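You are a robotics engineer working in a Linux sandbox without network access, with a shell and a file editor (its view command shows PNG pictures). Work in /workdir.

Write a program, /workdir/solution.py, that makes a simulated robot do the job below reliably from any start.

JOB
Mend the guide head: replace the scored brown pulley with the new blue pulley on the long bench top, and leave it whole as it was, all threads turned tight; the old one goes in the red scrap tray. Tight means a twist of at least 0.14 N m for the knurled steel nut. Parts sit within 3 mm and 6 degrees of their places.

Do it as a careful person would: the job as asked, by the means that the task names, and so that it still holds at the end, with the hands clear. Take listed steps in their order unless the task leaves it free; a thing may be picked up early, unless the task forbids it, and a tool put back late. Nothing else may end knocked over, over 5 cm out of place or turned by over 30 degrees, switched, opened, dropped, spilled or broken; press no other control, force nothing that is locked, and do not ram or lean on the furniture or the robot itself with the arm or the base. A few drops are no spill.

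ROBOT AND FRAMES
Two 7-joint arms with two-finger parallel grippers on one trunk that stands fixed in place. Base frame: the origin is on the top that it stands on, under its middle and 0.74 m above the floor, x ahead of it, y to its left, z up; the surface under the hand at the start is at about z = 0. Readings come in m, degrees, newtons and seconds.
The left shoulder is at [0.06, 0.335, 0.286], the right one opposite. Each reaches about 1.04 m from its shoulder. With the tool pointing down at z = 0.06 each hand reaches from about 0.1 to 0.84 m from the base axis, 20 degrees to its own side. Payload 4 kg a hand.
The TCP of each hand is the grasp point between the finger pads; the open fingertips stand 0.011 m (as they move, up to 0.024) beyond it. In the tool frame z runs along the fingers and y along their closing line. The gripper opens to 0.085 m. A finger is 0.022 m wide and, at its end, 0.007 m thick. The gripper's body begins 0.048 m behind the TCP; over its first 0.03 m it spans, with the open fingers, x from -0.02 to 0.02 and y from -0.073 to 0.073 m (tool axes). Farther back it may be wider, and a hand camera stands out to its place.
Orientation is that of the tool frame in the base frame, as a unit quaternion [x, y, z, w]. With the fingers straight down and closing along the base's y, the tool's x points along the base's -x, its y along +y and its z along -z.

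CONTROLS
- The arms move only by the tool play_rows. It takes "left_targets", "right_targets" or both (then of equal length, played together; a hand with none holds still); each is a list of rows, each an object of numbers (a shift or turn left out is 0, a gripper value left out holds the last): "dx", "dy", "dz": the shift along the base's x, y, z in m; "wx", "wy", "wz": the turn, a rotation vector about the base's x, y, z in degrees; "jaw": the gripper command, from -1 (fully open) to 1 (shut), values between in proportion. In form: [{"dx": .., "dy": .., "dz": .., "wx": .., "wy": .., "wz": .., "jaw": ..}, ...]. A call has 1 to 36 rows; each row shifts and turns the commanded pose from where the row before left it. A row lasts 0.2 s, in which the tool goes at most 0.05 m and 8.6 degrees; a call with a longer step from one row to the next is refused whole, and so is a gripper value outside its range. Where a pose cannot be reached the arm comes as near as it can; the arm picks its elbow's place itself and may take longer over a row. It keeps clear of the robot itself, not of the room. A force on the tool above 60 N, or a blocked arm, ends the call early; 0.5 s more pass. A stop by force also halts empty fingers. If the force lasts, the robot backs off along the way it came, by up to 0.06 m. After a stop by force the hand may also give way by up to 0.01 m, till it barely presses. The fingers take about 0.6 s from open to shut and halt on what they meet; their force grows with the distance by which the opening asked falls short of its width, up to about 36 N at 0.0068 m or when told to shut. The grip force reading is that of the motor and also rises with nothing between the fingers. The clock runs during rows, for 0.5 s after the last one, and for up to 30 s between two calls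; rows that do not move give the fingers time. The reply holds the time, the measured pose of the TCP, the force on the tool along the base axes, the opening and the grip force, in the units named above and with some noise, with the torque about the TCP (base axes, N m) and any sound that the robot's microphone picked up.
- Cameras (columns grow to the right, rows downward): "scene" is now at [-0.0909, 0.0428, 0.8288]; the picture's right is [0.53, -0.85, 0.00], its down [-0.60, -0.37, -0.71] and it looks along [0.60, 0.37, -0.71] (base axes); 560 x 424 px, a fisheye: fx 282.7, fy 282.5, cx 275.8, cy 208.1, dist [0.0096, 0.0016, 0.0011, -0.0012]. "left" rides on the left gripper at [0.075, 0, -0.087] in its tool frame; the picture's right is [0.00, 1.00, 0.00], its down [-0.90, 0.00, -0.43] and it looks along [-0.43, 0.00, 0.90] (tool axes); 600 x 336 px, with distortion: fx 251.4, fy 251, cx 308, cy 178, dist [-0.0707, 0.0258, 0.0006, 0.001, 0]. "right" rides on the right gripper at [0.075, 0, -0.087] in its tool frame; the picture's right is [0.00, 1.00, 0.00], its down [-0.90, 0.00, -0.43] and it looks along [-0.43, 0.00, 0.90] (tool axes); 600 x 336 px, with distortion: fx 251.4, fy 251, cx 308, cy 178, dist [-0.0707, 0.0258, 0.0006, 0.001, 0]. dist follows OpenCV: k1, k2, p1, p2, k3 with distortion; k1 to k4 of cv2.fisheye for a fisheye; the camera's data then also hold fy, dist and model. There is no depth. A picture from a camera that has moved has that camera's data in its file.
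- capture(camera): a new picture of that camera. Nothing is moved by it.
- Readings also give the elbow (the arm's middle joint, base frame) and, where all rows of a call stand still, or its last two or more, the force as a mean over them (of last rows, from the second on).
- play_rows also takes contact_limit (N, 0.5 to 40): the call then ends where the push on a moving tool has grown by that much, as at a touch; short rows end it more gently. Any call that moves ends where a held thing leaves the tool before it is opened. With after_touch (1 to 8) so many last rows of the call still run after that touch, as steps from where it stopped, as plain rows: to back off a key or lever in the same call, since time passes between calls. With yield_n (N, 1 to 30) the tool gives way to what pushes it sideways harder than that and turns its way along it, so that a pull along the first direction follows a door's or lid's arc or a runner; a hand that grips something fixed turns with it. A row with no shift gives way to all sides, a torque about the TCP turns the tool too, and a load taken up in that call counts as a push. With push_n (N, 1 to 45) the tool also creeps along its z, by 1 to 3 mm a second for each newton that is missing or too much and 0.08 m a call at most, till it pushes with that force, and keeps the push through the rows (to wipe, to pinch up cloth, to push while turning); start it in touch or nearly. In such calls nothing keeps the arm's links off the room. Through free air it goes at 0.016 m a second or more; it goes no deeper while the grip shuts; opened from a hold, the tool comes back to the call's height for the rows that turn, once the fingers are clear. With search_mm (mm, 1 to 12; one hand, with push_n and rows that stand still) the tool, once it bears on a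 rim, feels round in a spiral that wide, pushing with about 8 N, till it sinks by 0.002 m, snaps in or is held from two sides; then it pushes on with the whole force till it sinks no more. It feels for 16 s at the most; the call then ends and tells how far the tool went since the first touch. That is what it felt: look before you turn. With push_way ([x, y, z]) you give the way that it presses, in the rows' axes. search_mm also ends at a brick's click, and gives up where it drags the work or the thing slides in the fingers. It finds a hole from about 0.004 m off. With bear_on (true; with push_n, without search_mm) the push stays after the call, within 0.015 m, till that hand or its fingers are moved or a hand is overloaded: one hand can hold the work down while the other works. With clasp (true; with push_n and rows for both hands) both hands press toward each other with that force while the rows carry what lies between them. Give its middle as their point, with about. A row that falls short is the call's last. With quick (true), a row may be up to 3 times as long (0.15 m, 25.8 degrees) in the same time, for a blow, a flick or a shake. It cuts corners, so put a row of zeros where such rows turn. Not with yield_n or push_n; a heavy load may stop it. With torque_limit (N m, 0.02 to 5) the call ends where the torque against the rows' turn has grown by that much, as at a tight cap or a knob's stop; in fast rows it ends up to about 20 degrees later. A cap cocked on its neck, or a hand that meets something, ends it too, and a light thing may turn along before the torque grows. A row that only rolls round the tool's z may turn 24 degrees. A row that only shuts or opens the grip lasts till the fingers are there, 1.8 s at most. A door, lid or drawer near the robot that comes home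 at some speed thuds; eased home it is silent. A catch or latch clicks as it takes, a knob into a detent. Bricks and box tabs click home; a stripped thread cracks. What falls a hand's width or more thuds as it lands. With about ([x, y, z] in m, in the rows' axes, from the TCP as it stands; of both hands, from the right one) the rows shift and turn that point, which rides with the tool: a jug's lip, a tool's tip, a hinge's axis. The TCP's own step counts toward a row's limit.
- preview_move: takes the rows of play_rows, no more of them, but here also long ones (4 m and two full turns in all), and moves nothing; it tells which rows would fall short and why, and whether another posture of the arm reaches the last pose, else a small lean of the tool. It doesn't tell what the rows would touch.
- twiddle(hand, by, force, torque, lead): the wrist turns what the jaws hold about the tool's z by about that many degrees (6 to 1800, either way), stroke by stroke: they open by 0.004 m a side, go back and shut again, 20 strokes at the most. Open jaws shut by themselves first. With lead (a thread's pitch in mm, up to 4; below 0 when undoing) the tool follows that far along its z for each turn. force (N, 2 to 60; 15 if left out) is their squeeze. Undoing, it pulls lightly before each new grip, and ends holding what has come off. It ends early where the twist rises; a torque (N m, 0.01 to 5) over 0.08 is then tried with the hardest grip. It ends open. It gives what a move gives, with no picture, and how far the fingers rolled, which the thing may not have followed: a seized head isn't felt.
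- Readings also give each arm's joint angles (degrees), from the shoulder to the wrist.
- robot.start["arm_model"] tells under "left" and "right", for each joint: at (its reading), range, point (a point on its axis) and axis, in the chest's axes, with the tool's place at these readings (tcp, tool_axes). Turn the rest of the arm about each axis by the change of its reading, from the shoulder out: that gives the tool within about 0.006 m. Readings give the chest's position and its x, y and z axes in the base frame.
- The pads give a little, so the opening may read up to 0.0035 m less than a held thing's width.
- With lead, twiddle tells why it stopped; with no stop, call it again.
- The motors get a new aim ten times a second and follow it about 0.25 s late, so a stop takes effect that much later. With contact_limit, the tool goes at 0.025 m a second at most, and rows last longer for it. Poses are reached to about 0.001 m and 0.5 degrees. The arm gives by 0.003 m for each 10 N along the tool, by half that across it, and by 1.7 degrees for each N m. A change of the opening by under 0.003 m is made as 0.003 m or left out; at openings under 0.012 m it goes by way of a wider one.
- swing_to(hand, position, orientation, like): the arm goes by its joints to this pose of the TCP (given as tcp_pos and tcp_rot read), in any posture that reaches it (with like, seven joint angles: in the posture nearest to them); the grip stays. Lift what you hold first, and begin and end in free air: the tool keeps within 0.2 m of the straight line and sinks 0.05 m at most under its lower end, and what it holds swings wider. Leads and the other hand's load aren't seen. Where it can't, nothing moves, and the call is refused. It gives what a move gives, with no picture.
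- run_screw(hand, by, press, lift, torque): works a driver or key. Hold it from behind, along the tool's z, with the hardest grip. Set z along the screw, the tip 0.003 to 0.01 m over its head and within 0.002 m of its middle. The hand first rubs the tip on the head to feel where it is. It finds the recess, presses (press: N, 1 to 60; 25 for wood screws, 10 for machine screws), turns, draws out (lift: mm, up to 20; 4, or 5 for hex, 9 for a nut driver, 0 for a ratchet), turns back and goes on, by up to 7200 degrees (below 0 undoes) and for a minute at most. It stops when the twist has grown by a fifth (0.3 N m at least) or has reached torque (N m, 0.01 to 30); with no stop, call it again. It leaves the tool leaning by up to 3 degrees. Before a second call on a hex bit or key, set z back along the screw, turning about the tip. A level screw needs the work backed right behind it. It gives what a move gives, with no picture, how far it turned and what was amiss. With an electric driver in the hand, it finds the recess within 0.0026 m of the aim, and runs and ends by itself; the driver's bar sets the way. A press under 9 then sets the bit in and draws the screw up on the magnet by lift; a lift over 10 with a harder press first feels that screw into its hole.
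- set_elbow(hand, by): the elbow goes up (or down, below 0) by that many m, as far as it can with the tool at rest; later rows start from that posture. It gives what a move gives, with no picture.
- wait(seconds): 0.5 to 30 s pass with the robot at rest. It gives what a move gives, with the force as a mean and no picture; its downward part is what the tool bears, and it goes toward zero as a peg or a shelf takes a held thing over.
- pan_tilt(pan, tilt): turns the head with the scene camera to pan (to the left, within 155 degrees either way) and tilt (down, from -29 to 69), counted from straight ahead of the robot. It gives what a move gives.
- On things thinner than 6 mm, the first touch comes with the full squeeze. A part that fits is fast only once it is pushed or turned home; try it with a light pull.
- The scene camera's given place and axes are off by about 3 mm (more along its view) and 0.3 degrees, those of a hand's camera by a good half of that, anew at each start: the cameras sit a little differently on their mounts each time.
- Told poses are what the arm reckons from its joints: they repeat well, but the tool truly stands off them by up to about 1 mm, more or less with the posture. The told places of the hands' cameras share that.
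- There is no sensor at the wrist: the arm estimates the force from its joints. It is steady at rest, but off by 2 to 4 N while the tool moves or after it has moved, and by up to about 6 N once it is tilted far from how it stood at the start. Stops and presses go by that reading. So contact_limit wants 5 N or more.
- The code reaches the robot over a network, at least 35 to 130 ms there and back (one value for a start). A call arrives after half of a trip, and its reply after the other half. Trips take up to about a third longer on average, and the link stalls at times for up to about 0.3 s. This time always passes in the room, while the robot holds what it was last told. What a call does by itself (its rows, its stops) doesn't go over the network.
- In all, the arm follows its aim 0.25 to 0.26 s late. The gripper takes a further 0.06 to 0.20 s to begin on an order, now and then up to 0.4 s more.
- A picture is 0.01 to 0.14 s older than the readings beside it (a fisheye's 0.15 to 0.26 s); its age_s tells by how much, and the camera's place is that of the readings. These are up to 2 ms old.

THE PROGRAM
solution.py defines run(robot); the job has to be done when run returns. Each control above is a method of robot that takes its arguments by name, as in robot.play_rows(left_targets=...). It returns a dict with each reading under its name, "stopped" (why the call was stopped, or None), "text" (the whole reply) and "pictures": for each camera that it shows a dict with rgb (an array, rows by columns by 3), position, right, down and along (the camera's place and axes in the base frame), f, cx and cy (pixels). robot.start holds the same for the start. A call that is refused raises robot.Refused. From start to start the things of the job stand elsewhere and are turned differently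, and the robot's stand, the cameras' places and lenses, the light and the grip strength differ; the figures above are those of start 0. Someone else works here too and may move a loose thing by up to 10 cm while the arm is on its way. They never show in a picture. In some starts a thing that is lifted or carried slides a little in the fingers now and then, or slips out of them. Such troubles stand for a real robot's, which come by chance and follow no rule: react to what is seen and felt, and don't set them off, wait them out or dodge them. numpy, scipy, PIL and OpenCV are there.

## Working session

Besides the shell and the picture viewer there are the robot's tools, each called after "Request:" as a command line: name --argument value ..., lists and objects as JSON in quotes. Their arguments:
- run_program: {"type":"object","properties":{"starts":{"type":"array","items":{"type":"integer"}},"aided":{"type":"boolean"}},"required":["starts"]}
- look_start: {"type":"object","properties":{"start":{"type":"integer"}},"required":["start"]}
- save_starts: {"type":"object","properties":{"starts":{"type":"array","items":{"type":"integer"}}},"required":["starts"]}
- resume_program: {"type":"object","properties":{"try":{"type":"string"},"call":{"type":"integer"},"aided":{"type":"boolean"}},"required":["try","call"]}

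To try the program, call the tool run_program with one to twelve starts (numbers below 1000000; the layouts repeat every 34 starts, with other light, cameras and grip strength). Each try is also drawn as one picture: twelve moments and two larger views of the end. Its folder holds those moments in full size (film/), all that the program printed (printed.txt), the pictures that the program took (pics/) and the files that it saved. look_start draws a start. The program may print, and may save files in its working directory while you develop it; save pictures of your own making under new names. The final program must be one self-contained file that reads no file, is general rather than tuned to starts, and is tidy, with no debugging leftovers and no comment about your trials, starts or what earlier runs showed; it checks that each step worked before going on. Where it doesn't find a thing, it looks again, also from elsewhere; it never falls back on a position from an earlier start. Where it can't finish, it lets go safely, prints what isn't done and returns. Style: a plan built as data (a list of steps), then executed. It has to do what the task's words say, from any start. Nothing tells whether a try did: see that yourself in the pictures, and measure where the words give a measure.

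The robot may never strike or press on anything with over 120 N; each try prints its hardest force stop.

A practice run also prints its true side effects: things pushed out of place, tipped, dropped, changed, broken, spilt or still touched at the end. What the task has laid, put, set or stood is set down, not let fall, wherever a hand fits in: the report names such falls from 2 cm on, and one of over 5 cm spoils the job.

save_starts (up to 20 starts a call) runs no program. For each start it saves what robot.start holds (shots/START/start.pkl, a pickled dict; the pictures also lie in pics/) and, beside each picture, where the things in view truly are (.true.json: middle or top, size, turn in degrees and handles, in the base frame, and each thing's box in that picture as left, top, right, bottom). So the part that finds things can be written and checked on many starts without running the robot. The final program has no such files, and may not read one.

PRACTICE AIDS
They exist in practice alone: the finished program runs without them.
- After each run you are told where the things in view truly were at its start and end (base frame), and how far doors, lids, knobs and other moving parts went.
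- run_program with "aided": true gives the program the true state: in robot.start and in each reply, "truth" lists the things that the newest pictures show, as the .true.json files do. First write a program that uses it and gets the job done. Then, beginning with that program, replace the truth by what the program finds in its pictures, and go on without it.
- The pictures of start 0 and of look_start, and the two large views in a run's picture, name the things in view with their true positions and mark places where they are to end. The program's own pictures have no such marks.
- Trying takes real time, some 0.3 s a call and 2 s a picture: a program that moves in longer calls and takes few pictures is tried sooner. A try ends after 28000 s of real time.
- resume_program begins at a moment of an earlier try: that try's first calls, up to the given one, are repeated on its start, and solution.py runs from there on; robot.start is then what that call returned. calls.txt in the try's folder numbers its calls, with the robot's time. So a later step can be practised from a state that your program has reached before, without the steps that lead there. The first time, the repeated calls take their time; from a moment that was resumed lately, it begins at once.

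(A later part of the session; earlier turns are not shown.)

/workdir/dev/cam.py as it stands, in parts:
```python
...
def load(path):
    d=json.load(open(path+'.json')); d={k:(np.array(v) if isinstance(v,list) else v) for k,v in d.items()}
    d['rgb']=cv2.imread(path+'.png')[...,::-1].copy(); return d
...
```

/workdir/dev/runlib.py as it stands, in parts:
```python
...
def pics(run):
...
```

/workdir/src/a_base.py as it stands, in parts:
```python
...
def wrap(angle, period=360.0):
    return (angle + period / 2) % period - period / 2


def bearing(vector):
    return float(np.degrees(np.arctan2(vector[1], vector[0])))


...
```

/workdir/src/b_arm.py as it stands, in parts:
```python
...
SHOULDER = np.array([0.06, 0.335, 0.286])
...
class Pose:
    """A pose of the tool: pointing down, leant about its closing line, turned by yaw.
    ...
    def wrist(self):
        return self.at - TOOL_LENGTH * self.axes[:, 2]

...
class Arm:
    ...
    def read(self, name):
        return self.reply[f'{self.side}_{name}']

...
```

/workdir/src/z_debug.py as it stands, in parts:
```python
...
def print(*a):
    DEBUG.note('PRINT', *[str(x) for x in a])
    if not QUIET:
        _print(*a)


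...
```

```bash
cd /workdir && grep -vE '^   [0-9]+ (t|preview)|PIC' runs/023_start120/log.txt | sed -n '/cannot be gripped squarely/,$p' | cut -c1-200 | head -60; grep -nE "get through" runs/023_start120/log.txt | head -2
```

```text
PRINT the near nut cannot be gripped squarely
 V identify <near nut lost [0.2542, 0.5661, 0.009] t0> -> <near nut lost [0.2538, 0.5665, 0.0088] t0> cpu3.4
 E search <near nut loose [0.2538, 0.5665, 0.0088] t0> -> None cpu4.3
  TRUE near nut err mm [-0.2, -0.5, -0.2] tilt 0 est 0
 H reach_for <near nut loose [0.2538, 0.5665, 0.0088] t0> -> G([0.2538, 0.5665, 0.0288] y-135 l0) w0.024 rest-0 tilt0.0 True cpu0.0
 E check <near nut loose [0.2538, 0.5665, 0.0088] t0> -> True cpu0.0
  TRUE near nut err mm [-0.2, -0.5, -0.2] tilt 0 est 0
 H close_on <near nut loose [0.2538, 0.5665, 0.0088] t0> G([0.2538, 0.5665, 0.0288] y-135 l0) w0.024 rest-0 tilt0.0 True -> None cpu0.0
 H approach  -> ([0.254, 0.5656, 0.029] y-135 l-0) cpu0.1
 H lower_to ([0.254, 0.5656, 0.029] y-135 l-0) -> -0.0005 cpu0.0
STEP take_off bridge
 H reach_for <bridge fitted [0.2966, 0.3818, 0.0645] t0> -> G([0.2966, 0.3818, 0.0855] y-135 l0) w0.024 rest0 tilt0.0 True cpu0.0
 H close_on <bridge fitted [0.2966, 0.3818, 0.0645] t0> G([0.2966, 0.3818, 0.0855] y-135 l0) w0.024 rest0 tilt0.0 True -> None cpu0.0
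 H approach  -> ([0.3954, 0.594, 0.0255] y-135 l0) cpu0.7
 H lower_to ([0.3954, 0.594, 0.0255] y-135 l0) -> 0.0001 cpu0.0
STEP take_off spacer
 H reach_for <spacer fitted [0.2966, 0.3818, 0.054] t0> -> G([0.2976, 0.3829, 0.0744] y-135 l-5) w0.018 rest-5 tilt0.0 True cpu0.0
 H close_on <spacer fitted [0.2966, 0.3818, 0.054] t0> G([0.2976, 0.3829, 0.0744] y-135 l-5) w0.018 rest-5 tilt0.0 True -> None cpu0.0
 H approach  -> ([0.4253, 0.3961, 0.0264] y-180 l-5) cpu0.2
 H lower_to ([0.4253, 0.3961, 0.0264] y-180 l-5) -> -0.0003 cpu0.0
STEP scrap old pulley
 H reach_for <old pulley fitted [0.2966, 0.3818, 0.039] t0> -> G([0.2974, 0.3827, 0.0549] y-135 l-5) w0.050 rest-5 tilt0.0 True cpu0.0
 H close_on <old pulley fitted [0.2966, 0.3818, 0.039] t0> G([0.2974, 0.3827, 0.0549] y-135 l-5) w0.050 rest-5 tilt0.0 True -> None cpu0.0
 H approach  -> ([0.5063, 0.539, 0.0289] y-75 l-5) cpu0.0
 V find_tray  -> S[0.5096, 0.5378, 0.0] L0.130 yaw45.0 cpu0.4
 H lower_to ([0.5063, 0.539, 0.0289] y-75 l-5) -> 0.0002 cpu0.0
STEP fit new pulley
 H reach_for <new pulley loose [0.1837, 0.2439, 0.0091] t0> -> G([0.1861, 0.2397, 0.0266] y-240 l-20) w0.050 rest-20 tilt0.0 True cpu0.2
 E check <new pulley loose [0.1834, 0.2433, 0.0091] t0> -> True cpu0.1
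  TRUE new pulley err mm [-0.6, 0.3, 0.1] tilt 0 est 0
 H close_on <new pulley loose [0.1834, 0.2433, 0.0091] t0> G([0.1858, 0.2392, 0.0266] y-240 l-20) w0.050 rest-20 tilt0.0 True -> None cpu0.0
TROUBLE approach the new pulley slipped out of the fingers
PRINT the new pulley slipped out of the fingers
 V identify <new pulley lost [0.2395, 0.1554, 0.0487] t0> -> <new pulley lost [0.2433, 0.1534, 0.0092] t0> cpu3.5
 E search <new pulley loose [0.2433, 0.1534, 0.0092] t0> -> None cpu5.4
  TRUE new pulley err mm [-0.7, 0.4, 0.2] tilt 0 est 0
TROUBLE reach_for the arm did not get through (None)
PRINT the arm did not get through (None)
TROUBLE reach_for there is no room to take the new pulley
PRINT there is no room to take the new pulley
TROUBLE search the new pulley is not to be seen
PRINT the new pulley is not to be seen
Traceback (most recent call last):
  File "solution.py", line 1725, in carry_out
    action(job, job.bench.parts.get(name))
    ~~~~~~^^^^^^^^^^^^^^^^^^^^^^^^^^^^^^^^
  File "solution.py", line 1649, in fit
    self.pick_up(part, self.fitting_leans(part))
    ~~~~~~~~~~~~^^^^^^^^^^^^^^^^^^^^^^^^^^^^^^^^
  File "solution.py", line 1519, in pick_up
    self.fetch(part, leans)
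    ~~~~~~~~~~^^^^^^^^^^^^^
  File "solution.py", line 1502, in fetch
    self.eyes.search(part)
    ~~~~~~~~~~~~~~~~^^^^^^
  File "solution.py", line 1840, in traced
    r = inner(*a, **k)
  File "solution.py", line 1470, in search
    raise Trouble(f'the {part.name} is not to be seen')
<run_path>.Trouble: the new pulley is not to be seen
601:TROUBLE reach_for the arm did not get through (None)
602:PRINT the arm did not get through (None)
```

```bash
cd /workdir && sed -n '580,615p' runs/023_start120/log.txt | cut -c1-330; python3 - <<'E'
import pickle,numpy as np
s=pickle.load(open('/workdir/shots/0/start.pkl','rb'))
import json
m=s['arm_model']['left']
print(json.dumps(m,default=lambda x:np.asarray(x).tolist())[:2500])
E
```

```text
   557 preview left hand would fall short: row 8, 9, 10, 11, 12, 13 (row 8: joint 1, 7 at its end (1 is at the shoulder); short by 0.001 m and 8.0 degrees; another posture of the arm reaches the last pose)
   558 preview left hand would fall short: row 10, 11, 12, 13 (row 10: joint 1, 7 at its end (1 is at the shoulder); short by 0.004 m and 7.0 degrees; another posture of the arm reaches the last pose)
   559 preview left hand would fall short: row 9, 10, 11, 12, 13 (row 9: joint 1, 7 at its end (1 is at the shoulder); short by 0.001 m and 7.0 degrees; another posture of the arm reaches the last pose)
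   560 preview left hand would fall short: row 8, 9, 10, 11, 12, 13 (row 8: joint 1, 7 at its end (1 is at the shoulder); short by 0.001 m and 7.0 degrees; another posture of the arm reaches the last pose)
   561 preview left hand would fall short: row 10, 11, 12, 13 (row 10: joint 1, 7 at its end (1 is at the shoulder); short by 0.005 m and 8.0 degrees; another posture of the arm reaches the last pose)
   562 preview left hand would fall short: row 20, 21, 22, 23, 24, 25 (row 20: joint 1, 7 at its end (1 is at the shoulder); short by 0.009 m and 3.0 degrees; another posture of the arm reaches the last pose)
   563 preview left hand would fall short: row 13, 14, 15, 16, 17 (row 13: joint 1, 6, 7 at its end (1 is at the shoulder); short by 0.002 m and 4.0 degrees; another posture of the arm reaches the last pose)
   565 t851.9 n11 [0.2421, 0.155, 0.0899] y45.5 l0.1 F [-2.0, 0.0, -1.6] Tz -0.14 w 0.0851 0.0 j7 175.0 el 0.337  
   PIC 566 examine/look_round/look_from
 V identify <new pulley lost [0.2395, 0.1554, 0.0487] t0> -> <new pulley lost [0.2433, 0.1534, 0.0092] t0> cpu3.5
 E search <new pulley loose [0.2433, 0.1534, 0.0092] t0> -> None cpu5.4
  TRUE new pulley err mm [-0.7, 0.4, 0.2] tilt 0 est 0
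   567 preview left hand would fall short: row 1 (row 1: joint 1, 7 at its end (1 is at the shoulder); short by 0.007 m and 1.0 degrees; another posture of the arm reaches the last pose)
   568 preview left hand would fall short: row 1 (row 1: joint 1, 7 at its end (1 is at the shoulder); short by 0.031 m and 1.0 degrees; another posture of the arm reaches the last pose)
   569 preview left hand would fall short: row 1, 9 (row 1: joint 1, 7 at its end (1 is at the shoulder); short by 0.031 m and 1.0 degrees; another posture of the arm reaches the last pose)
   570 preview left hand would fall short: row 1 (row 1: joint 1, 7 at its end (1 is at the shoulder); short by 0.031 m and 1.0 degrees; another posture of the arm reaches the last pose)
   571 preview left hand would fall short: row 1 (row 1: joint 1, 7 at its end (1 is at the shoulder); short by 0.031 m and 1.0 degrees; another posture of the arm reaches the last pose)
   572 preview left hand would fall short: row 1 (row 1: joint 1, 7 at its end (1 is at the shoulder); short by 0.031 m and 1.0 degrees; another posture of the arm reaches the last pose)
   573 preview left hand would fall short: row 1 (row 1: joint 1, 7 at its end (1 is at the shoulder); short by 0.004 m and 1.0 degrees; another posture of the arm reaches the last pose)
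   575 t858.0 n33 [0.242, 0.155, 0.0898] y45.4 l0.2 F [-2.0, 0.1, -1.5] Tz -0.13 w 0.0644 0.1 j7 175.1 el 0.337  ['left hand out of reach, approached as far as the arm can: row 2 (row 2: joint 1, 7 at its end (1 is at the shoulder); short by 0.0']
   576 t858.9 n6 [0.2433, 0.1589, 0.0838] y44.4 l0.4 F [-1.3, -0.8, -0.5] Tz 0.05 w 0.0644 0.1 j7 175.3 el 0.316  ['left hand out of reach, approached as far as the arm can: row 1 (row 1: joint 1, 7 at its end (1 is at the shoulder); short by 0.0']
TROUBLE reach_for the arm did not get through (None)
PRINT the arm did not get through (None)
   577 t860.7 n6 [0.2425, 0.161, 0.1395] y45.0 l0.5 F [-1.7, 0.0, -1.2] Tz -0.19 w 0.0644 0.1 j7 175.2 el 0.357  ['left hand out of reach, approached as far as the arm can: row 6 (row 6: joint 1, 7 at its end (1 is at the shoulder); short by 0.0']
TROUBLE reach_for there is no room to take the new pulley
PRINT there is no room to take the new pulley
   578 t880.0 n6 [0.2419, 0.1618, 0.149] y44.9 l0.5 F [-1.1, -0.9, -2.0] Tz -0.11 w 0.0644 0.0 j7 175.2 el 0.3619  ['left hand out of reach, approached as far as the arm can: row 2 (row 2: joint 1, 7 at its end (1 is at the shoulder); short by 0.0']
TROUBLE search the new pulley is not to be seen
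PRINT the new pulley is not to be seen
Traceback (most recent call last):
  File "solution.py", line 1725, in carry_out
    action(job, job.bench.parts.get(name))
    ~~~~~~^^^^^^^^^^^^^^^^^^^^^^^^^^^^^^^^
  File "solution.py", line 1649, in fit
    self.pick_up(part, self.fitting_leans(part))
    ~~~~~~~~~~~~^^^^^^^^^^^^^^^^^^^^^^^^^^^^^^^^
{"at": [-2.49, 6.25, 29.92, 87.98, -3.11, 86.62, -147.57], "range": [[-175.0, 175.0], [-126.0, 126.0], [-175.0, 175.0], [2.0, 145.0], [-175.0, 175.0], [-117.0, 117.0], [-175.0, 175.0]], "point": [[0.06, 0.33, -0.1283], [0.0598, 0.3354, 0.0], [0.0824, 0.3427, 0.2092], [0.1086, 0.3383, 0.4179], [0.2876, 0.4446, 0.4053], [0.3769, 0.5012, 0.399], [0.377, 0.501, 0.2315]], "axis": [[0.0, 0.0, -1.0], [-0.0435, 0.9991, 0.0], [0.1088, 0.0047, 0.9941], [-0.5331, 0.8443, 0.0543], [0.8424, 0.5356, -0.0592], [-0.5366, 0.8439, 0.0001], [-0.0003, 0.0, -1.0]], "slides": [false, false, false, false, false, false, false], "tcp": [0.3769, 0.501, 0.0895], "tool_axes": [[-1.0, -0.0004, 0.0003], [-0.0004, 1.0, 0.0], [-0.0003, 0.0, -1.0]]}
```

```bash
cd /workdir && cat > dev/t_j.py <<'E'
exec(open('/workdir/dev/env.py').read())
for r in sys.argv[1:]:
    for p in pics(r):
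        R=p['rep']; a=Rotation.from_quat(R['left_tcp_rot']).as_matrix()
        pose=Pose(np.array(R['left_tcp_pos']),bearing(a[:,1])-90,np.degrees(np.arcsin(a[2,0])))
        print(p['n'],p['tag'][:14].ljust(14),np.round(R['left_joint angles']).astype(int),'el',np.round(R['left_elbow'],2),'wr',pose.wrist.round(2),f"b{bearing(pose.wrist-SHOULDER):.0f} y{pose.yaw:.0f} l{pose.lean:.0f} w{wrap(pose.winding):.0f}")
E
python3 dev/t_j.py 023_start120 | awk 'NR%2==0 || NR>40'; python3 dev/t_j.py 023_start118 | awk 'NR%2==0'
```

```text
Traceback (most recent call last):
  File "/workdir/dev/t_j.py", line 4, in <module>
    R=p['rep']; a=Rotation.from_quat(R['left_tcp_rot']).as_matrix()
                                     ~^^^^^^^^^^^^^^^^
KeyError: 'left_tcp_rot'
Traceback (most recent call last):
  File "/workdir/dev/t_j.py", line 4, in <module>
    R=p['rep']; a=Rotation.from_quat(R['left_tcp_rot']).as_matrix()
                                     ~^^^^^^^^^^^^^^^^
KeyError: 'left_tcp_rot'
```

```bash
cd /workdir && grep -E '^   [0-9]+ t' runs/023_start120/log.txt | sed -E 's/ F \[.*\] Tz .* j7/ j7/; s/\{.*//; s/\[.left hand out.*/OUT/' | awk '$1>195' | awk '{printf "%s %s%s%s %s %s %s %s %s %s\n",$1,$4,$5,$6,$7,$8,$9,$10,$11,$12}' | awk 'NR%2==0' | column -c 200; for r in runs/023_*; do grep -E '^   [0-9]+ t' $r/log.txt | sed -E 's/.* j7 ([-0-9.]+) el ([0-9.]+).*/\1 \2/' | awk -v r=$r 'BEGIN{m=9}{if($2<m)m=$2; a=$1<0?-$1:$1; if(a>j)j=a}END{print r,"min el",m,"max j7",j}'; done
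```

```text
runs/023_start105 min el 0.513 max j7 138.8
runs/023_start109 min el 0.491 max j7 148.9
runs/023_start116 min el 0.3371 max j7 139.8
runs/023_start117 min el 0.5329 max j7 154.6
runs/023_start118 min el 0.5499 max j7 144.5
runs/023_start119 min el 0.5521 max j7 159.1
runs/023_start120 min el 0.315 max j7 175.3
runs/023_start121 min el 0.55 max j7 144.2
runs/023_start122 min el 0.573 max j7 155.1
runs/023_start123 min el 0.3589 max j7 147.7
runs/023_start124 min el 0.4851 max j7 135.8
runs/023_start125 min el 0.558 max j7 169bash: column: command not found
```

```bash
cd /workdir && grep -E '^   [0-9]+ t' runs/023_start120/log.txt | sed -E 's/ t[0-9.]+ n[0-9]+//; s/ F \[.*\] Tz .* j7/ j7/; s/\{.*//; s/\[.left hand out.*/OUT/; s/([0-9]\.[0-9]{2})[0-9]+/\1/g' | awk '$1>195' | awk 'NR%2==0' | paste - - | cut -c1-150
```

```text
   199 [0.26, 0.17, 0.09] y-119.9 l45.2 j7 -127.8 el 0.56  ['the left forearm leant on something, up to 12 N']	   202 [0.26, 0.17, 0.02] y-120.5 l45.0
   204 [0.26, 0.17, 0.06] y-120.5 l45.0 j7 -130.6 el 0.55  	   207 [0.15, 0.46, 0.03] y-44.9 l-45.1 j7 31.8 el 0.52 
   209 [0.15, 0.46, 0.09] y-45.0 l-45.0 j7 23.3 el 0.58  	   214 [0.25, 0.47, 0.25] y-164.9 l-0.2 j7 16.5 el 0.70  
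   220 [0.18, 0.48, 0.08] y-255.3 l15.1 j7 109.7 el 0.64  	   226 [0.19, 0.49, 0.08] y-104.9 l-14.9 j7 -27.3 el 0.67  
   231 [0.18, 0.47, 0.06] y-44.8 l-35.2 j7 -30.3 el 0.62  	   233 [0.18, 0.47, 0.02] y-44.3 l-35.1 j7 -29.3 el 0.57  
   236 [0.16, 0.48, 0.06] y-44.9 l-35.1 j7 -28.7 el 0.62  	   238 [0.16, 0.48, 0.02] y-44.9 l-35.1 j7 -28.1 el 0.58 
   241 [0.10, 0.54, 0.25] y-44.9 l0.1 j7 -38.4 el 0.69  	   247 [0.19, 0.39, 0.25] y-255.0 l-0.1 j7 127.8 el 0.66  
   253 [0.18, 0.47, 0.08] y-165.2 l-15.1 j7 10.6 el 0.67  	   291 [0.15, 0.48, 0.09] y-224.7 l35.1 j7 87.3 el 0.51  
   294 [0.15, 0.47, 0.02] y-224.7 l35.0 j7 83.3 el 0.46 	   296 [0.15, 0.48, 0.06] y-224.7 l35.0 j7 86.5 el 0.49  
   299 [0.20, 0.47, 0.04] y-44.9 l35.1 j7 -19.0 el 0.58 	   301 [0.20, 0.47, 0.09] y-44.9 l34.9 j7 -6.0 el 0.63  
   306 [0.28, 0.50, 0.25] y-165.2 l-0.1 j7 128.6 el 0.50  	   336 [0.21, 0.47, 0.08] y-195.1 l-14.9 j7 136.0 el 0.41  
   342 [0.20, 0.50, 0.08] y-104.9 l-15.1 j7 89.7 el 0.47  	   371 [0.18, 0.49, 0.06] y-44.6 l-45.0 j7 76.9 el 0.36  
   373 [0.18, 0.49, 0.02] y-44.5 l-44.9 j7 76.9 el 0.33  	   376 [0.26, 0.55, 0.06] y-44.8 l44.9 j7 -6.0 el 0.53  
   378 [0.26, 0.55, 0.02] y-44.9 l45.0 j7 -10.2 el 0.50 	   380 [0.26, 0.55, 0.16] y-45.0 l44.8 j7 8.5 el 0.61  
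   385 [0.33, 0.58, 0.25] y-164.9 l-0.2 j7 157.0 el 0.57  	   423 [0.25, 0.56, 0.08] y-195.1 l-0.2 j7 158.9 el 0.32  
   429 [0.25, 0.56, 0.09] y15.1 l0.1 j7 -35.8 el 0.52  	   434 [0.25, 0.56, 0.06] y-135.0 l0.3 j7 101.1 el 0.35  
   436 [0.25, 0.56, 0.02] y-135.0 l0.3 j7 100.1 el 0.31  	   439 [0.25, 0.56, 0.06] y-135.0 l0.3 j7 101.2 el 0.35  
   441 [0.25, 0.56, 0.02] y-135.0 l0.1 j7 100.0 el 0.31 	   444 [0.29, 0.38, 0.15] y-134.8 l-0.2 j7 70.7 el 0.52  
   446 [0.29, 0.38, 0.08] y-134.8 l-0.3 j7 62.8 el 0.48 	   448 [0.29, 0.38, 0.12] y-134.8 l-0.2 j7 67.8 el 0.51  
   451 [0.39, 0.59, 0.04] y-134.8 l-0.2 j7 107.8 el 0.37 	   453 [0.39, 0.59, 0.09] y-134.8 l-0.1 j7 109.9 el 0.41  
   456 [0.29, 0.38, 0.11] y-134.9 l-5.2 j7 73.5 el 0.49  	   458 [0.29, 0.38, 0.07] y-134.9 l-5.1 j7 69.0 el 0.46  
   461 [0.42, 0.39, 0.06] y-180.2 l-5.0 j7 121.3 el 0.38  	   463 [0.42, 0.39, 0.02] y-180.1 l-5.0 j7 120.1 el 0.36 
   466 [0.29, 0.38, 0.12] y-134.6 l-5.1 j7 74.7 el 0.50  	   468 [0.29, 0.38, 0.05] y-135.2 l-5.3 j7 67.8 el 0.45 
   470 [0.29, 0.38, 0.11] y-135.2 l-5.1 j7 74.3 el 0.49  	   474 [0.50, 0.53, 0.07] y-74.9 l-5.1 j7 54.1 el 0.45  
   476 [0.50, 0.53, 0.09] y-74.9 l-5.1 j7 54.9 el 0.46  	   480 [0.18, 0.23, 0.06] y-240.1 l-19.9 j7 105.5 el 0.39  
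   482 [0.18, 0.23, 0.02] y-240.1 l-19.8 j7 103.8 el 0.36  	   485 [0.24, 0.15, 0.06] y-224.9 l-19.7 j7 108.5 el 0.39  ['stopped in row 6 (left hand):
   488 [0.30, 0.09, 0.25] y-225.0 l-0.3 j7 122.6 el 0.55  	   518 [0.38, 0.29, 0.17] y-134.7 l-30.2 j7 88.0 el 0.45  
   524 [0.24, 0.15, 0.09] y-255.0 l-0.0 j7 129.6 el 0.48  	   575 [0.24, 0.15, 0.08] y45.4 l0.2 j7 175.1 el 0.33  OUT
   577 [0.24, 0.16, 0.13] y45.0 l0.5 j7 175.2 el 0.35  OUT	
```

```bash
cd /workdir && grep -H "leant" runs/0{15,16,17,18,20,23}_*/log.txt | sed -E 's/ F \[.*\] Tz .* j7/ j7/' | cut -c1-200; sed -n '/^   193 /,/^   199 /p' runs/023_start120/log.txt | cut -c1-200; ls runs/023_start120/film
```

```text
runs/016_start12/log.txt:   632 t1092.1 n35 [0.4435, -0.3813, 0.2773] y-102.1 l-41.9 j7 -101.4 el 0.546  ['the left forearm leant on something, up to 5 N', 'stops so far: 1, the hardest at 80 N', 'sto
runs/023_start120/log.txt:   199 t497.9 n9 [0.2625, 0.1733, 0.0964] y-119.9 l45.2 j7 -127.8 el 0.5679  ['the left forearm leant on something, up to 12 N']
   193 t487.0 n18 [0.2688, 0.1812, 0.0905] y-224.9 l-0.1 F [0.4, -0.3, -0.8] Tz -0.02 w 0.0848 0.0 j7 13.2 el 0.687  
   PIC 194 examine/look_round/look_from
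   196 t490.9 n15 [0.2694, 0.1833, 0.0901] y-134.7 l0.1 F [-1.0, 0.0, -1.2] Tz -0.13 w 0.0848 0.0 j7 -62.6 el 0.6849  
   PIC 197 examine/look_round/look_from
 V identify <near nut lost [0.2687, 0.1836, 0.009] t0> -> <near nut lost [0.2684, 0.1834, 0.0085] t180> cpu3.5
 E search <near nut loose [0.2684, 0.1834, 0.0085] t180> -> None cpu4.1
  TRUE near nut err mm [-0.6, 0.4, -0.5] tilt 180 est 180
   199 t497.9 n9 [0.2625, 0.1733, 0.0964] y-119.9 l45.2 F [-1.9, -1.2, -2.1] Tz -0.15 w 0.0384 0.2 j7 -127.8 el 0.5679  ['the left forearm leant on something, up to 12 N']
00_0s.png
01_38s.png
02_68s.png
03_112s.png
04_163s.png
05_207s.png
06_295s.png
07_369s.png
08_524s.png
09_724s.png
10_804s.png
11_910s.png
```

View /workdir/runs/023_start120/film.png

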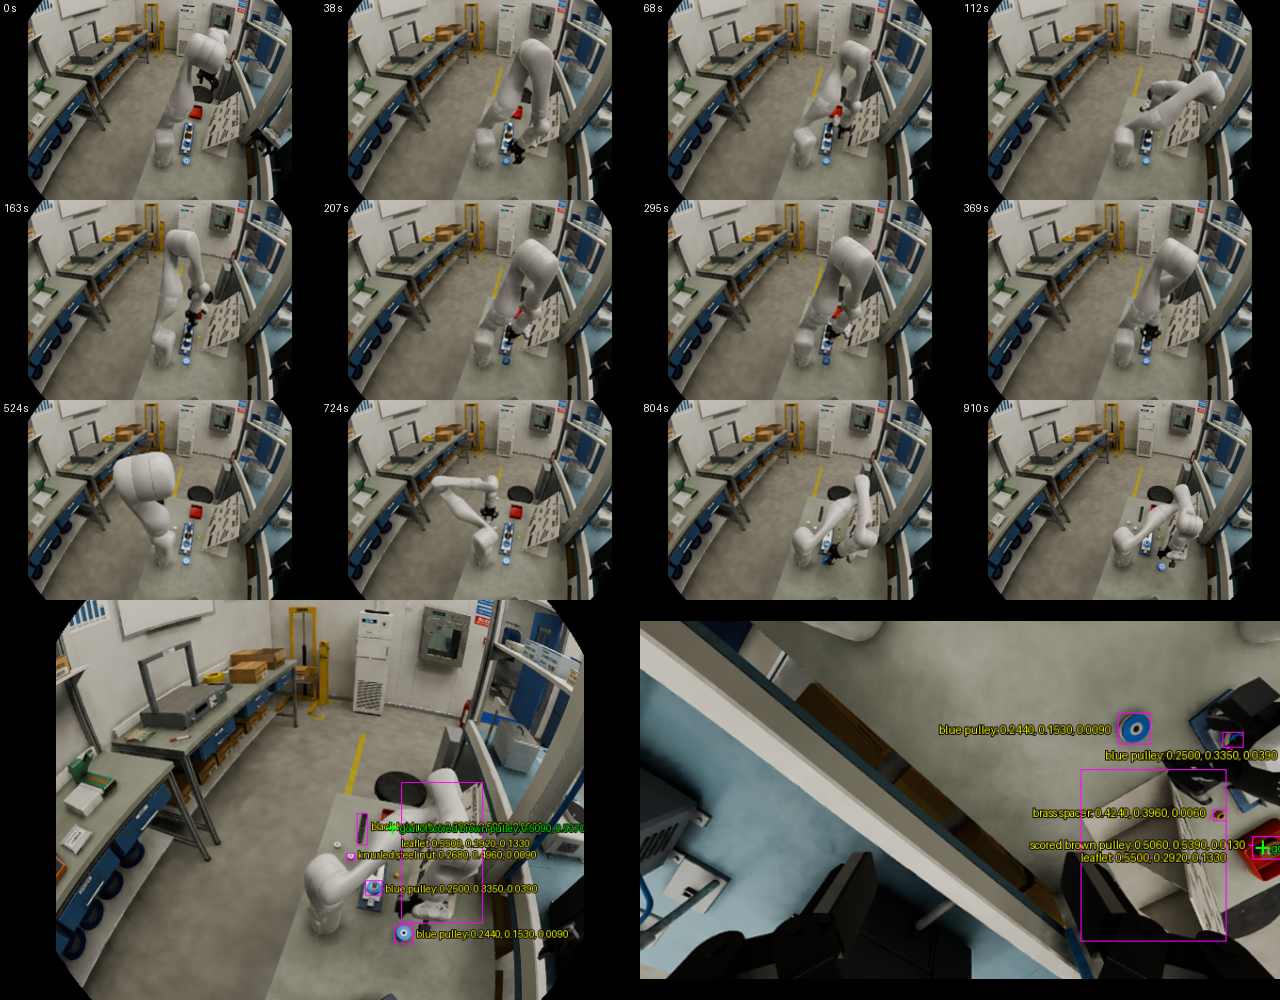

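```bash
cd /workdir && cat > solution.py <<'E'
def show(r):
    known = ('t:', 'left_', 'right_', 'chest', 'head pan', 'right joints', 'left joints', 'truth')
    print(r['t'], r['left_tcp_pos'], r['left_tcp_rot'], r['left_joint angles'], r['left_elbow'], [l[:300] for l in r['text'].split('\n') if not l.startswith(known)])
def run(robot):
    show(robot.start)
    for by in (0.1, 0.3, 0.3, 0.3, 0.5):
        try:
            show(robot.set_elbow(hand='left', by=by))
        except robot.Refused as e:
            print(e)
E
```

```text
(no output)
```

Request:
resume_program --try "023_start120" --call 578 --aided true

```text
start 120: the program ran to its end; ended at 884 s after 5 calls; force stops 0; side effects: none; picture: runs/024_start120/film.png
truly, at the start (base frame, m): blue pulley middle [0.344, 0.429, 0.039], turned -135.0 degrees; brass spacer middle [0.344, 0.429, 0.054], turned -135.0 degrees; blue pulley middle [0.184, 0.243, 0.009], turned -101.0 degrees; brass spacer middle [0.297, 0.382, 0.054], turned -135.0 degrees; blue pulley middle [0.25, 0.335, 0.039], turned -135.0 degrees; brass spacer middle [0.25, 0.335, 0.054], turned -135.0 degrees; black bridge bar middle [0.297, 0.382, 0.065], turned -135.0 degrees; knurled steel nut middle [0.344, 0.429, 0.078], turned -135.0 degrees; knurled steel nut middle [0.25, 0.335, 0.078], turned -135.0 degrees; yellow axle cap middle [0.297, 0.382, 0.077], turned -135.0 degrees; scored brown pulley middle [0.297, 0.382, 0.039], turned -135.0 degrees; head scrap top [0.509, 0.537, 0.004], turned -135.0 degrees; leaflet middle [0.55, 0.292, 0.133], turned -145.0 degrees; red scrap tray middle [0.509, 0.537, 0.018], turned -135.0 degrees
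truly, at the end (base frame, m): blue pulley middle [0.344, 0.429, 0.039], turned -135.0 degrees; blue pulley middle [0.244, 0.153, 0.009], turned -94.0 degrees; brass spacer middle [0.424, 0.396, 0.006], turned 180.0 degrees; blue pulley middle [0.25, 0.335, 0.039], turned -135.0 degrees; black bridge bar middle [0.396, 0.595, 0.005], turned -135.0 degrees; knurled steel nut middle [0.268, 0.496, 0.009], turned -132.0 degrees; yellow axle cap middle [0.367, 0.34, 0.008], turned -45.0 degrees; scored brown pulley middle [0.506, 0.539, 0.013], turned -75.0 degrees; head scrap top [0.509, 0.537, 0.004], turned -135.0 degrees; leaflet middle [0.55, 0.292, 0.133], turned -145.0 degrees
880.0 [0.2418, 0.1619, 0.1491] [-0.382, 0.924, -0.007, -0.002] [175.3, -80.2, 52.8, 136.1, -124.1, -106.4, 175.2] [0.4731, 0.3561, 0.3623] ['left hand out of reach, approached as far as the arm can: row 2 (row 2: joint 1, 7 at its end (1 is at the shoulder); short by 0.019 m and 1.0 degrees)']
880.9 [0.2418, 0.1618, 0.149] [-0.383, 0.924, -0.006, -0.002] [175.3, -80.2, 52.8, 136.1, -124.1, -106.4, 175.2] [0.4731, 0.3561, 0.3623] ['left hand out of reach, approached as far as the arm can: row 1']
881.8 [0.2418, 0.1619, 0.149] [-0.383, 0.924, -0.006, -0.002] [175.3, -80.2, 52.8, 136.1, -124.1, -106.4, 175.2] [0.4731, 0.3561, 0.3623] ['left hand out of reach, approached as far as the arm can: row 1']
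882.8 [0.2418, 0.1619, 0.149] [-0.383, 0.924, -0.006, -0.002] [175.3, -80.2, 52.8, 136.1, -124.1, -106.4, 175.2] [0.4731, 0.3561, 0.3623] ['left hand out of reach, approached as far as the arm can: row 1']
883.7 [0.2418, 0.1619, 0.149] [-0.383, 0.924, -0.006, -0.002] [175.3, -80.2, 52.8, 136.1, -124.1, -106.4, 175.2] [0.4731, 0.3561, 0.3623] ['left hand out of reach, approached as far as the arm can: row 1']
0.5 is not a number from -0.4 to 0.4
```

```bash
cd /workdir && cat > solution.py <<'E'
def show(r):
    known = ('t:', 'left_', 'right_', 'chest', 'head pan', 'right joints', 'left joints', 'truth')
    print(r['t'], r['left_tcp_pos'], r['left_tcp_rot'], r['left_joint angles'], r['left_elbow'], [l[:400] for l in r['text'].split('\n') if not l.startswith(known)])
def run(robot):
    r = robot.preview_move(left_targets=[{'dz': -0.02}])
    print({k: str(v)[:300] for k, v in r.items() if k not in ('truth', 'pictures')})
    for pos, rot, like in (([0.377, 0.501, 0.3753], [0, 1, 0, 0], [-27.7, 7, 0, 88, 0, 86, -152]),
                           ([0.3, 0.45, 0.3], [0.966, -0.259, 0, 0], [-25, 0, 0, 105, 0, 75, -5]),
                           ([0.3, 0.45, 0.3], [0.966, 0.259, 0, 0], [-25, 0, 0, 105, 0, 75, 55])):
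        try:
            show(robot.swing_to(hand='left', position=pos, orientation=rot, like=like))
        except robot.Refused as e:
            print(e)
E
```

```text
(no output)
```

Request:
resume_program --try "023_start120" --call 578 --aided true

```text
start 120: the program ran to its end; ended at 915 s after 4 calls; force stops 0; side effects: none; picture: runs/025_start120/film.png
truly, at the start (base frame, m): blue pulley middle [0.344, 0.429, 0.039], turned -135.0 degrees; brass spacer middle [0.344, 0.429, 0.054], turned -135.0 degrees; blue pulley middle [0.184, 0.243, 0.009], turned -101.0 degrees; brass spacer middle [0.297, 0.382, 0.054], turned -135.0 degrees; blue pulley middle [0.25, 0.335, 0.039], turned -135.0 degrees; brass spacer middle [0.25, 0.335, 0.054], turned -135.0 degrees; black bridge bar middle [0.297, 0.382, 0.065], turned -135.0 degrees; knurled steel nut middle [0.344, 0.429, 0.078], turned -135.0 degrees; knurled steel nut middle [0.25, 0.335, 0.078], turned -135.0 degrees; yellow axle cap middle [0.297, 0.382, 0.077], turned -135.0 degrees; scored brown pulley middle [0.297, 0.382, 0.039], turned -135.0 degrees; head scrap top [0.509, 0.537, 0.004], turned -135.0 degrees; leaflet middle [0.55, 0.292, 0.133], turned -145.0 degrees; red scrap tray middle [0.509, 0.537, 0.018], turned -135.0 degrees
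truly, at the end (base frame, m): blue pulley middle [0.344, 0.429, 0.039], turned -135.0 degrees; brass spacer middle [0.344, 0.429, 0.054], turned -135.0 degrees; blue pulley middle [0.244, 0.153, 0.009], turned -94.0 degrees; brass spacer middle [0.424, 0.396, 0.006], turned 180.0 degrees; blue pulley middle [0.25, 0.335, 0.039], turned -135.0 degrees; brass spacer middle [0.25, 0.335, 0.054], turned -135.0 degrees; black bridge bar middle [0.396, 0.595, 0.005], turned -135.0 degrees; knurled steel nut middle [0.268, 0.496, 0.009], turned -132.0 degrees; yellow axle cap middle [0.367, 0.34, 0.008], turned -45.0 degrees; scored brown pulley middle [0.506, 0.539, 0.013], turned -75.0 degrees; head scrap top [0.509, 0.537, 0.004], turned -135.0 degrees; leaflet middle [0.55, 0.292, 0.133], turned -145.0 degrees; red scrap tray middle [0.509, 0.537, 0.018], turned -135.0 degrees
{'stopped': 'None', 'text': 'every row is in reach', 'every row is in reach': ''}
900.1 [0.3768, 0.501, 0.3752] [0.001, 1.0, 0.001, 0.002] [-27.7, 6.1, 1.0, 87.4, -0.1, 86.3, -151.3] [0.0971, 0.3561, 0.7039] []
910.9 [0.3, 0.4496, 0.3] [0.966, -0.257, -0.001, -0.002] [27.4, -8.6, 47.3, 113.3, 6.9, 72.6, 47.4] [0.0121, 0.3629, 0.703] []
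914.8 [0.2998, 0.4498, 0.3004] [0.966, 0.259, 0.0, -0.002] [-37.1, -4.1, -9.6, 111.7, -0.5, 72.3, -2.4] [0.0319, 0.3159, 0.7051] []
```

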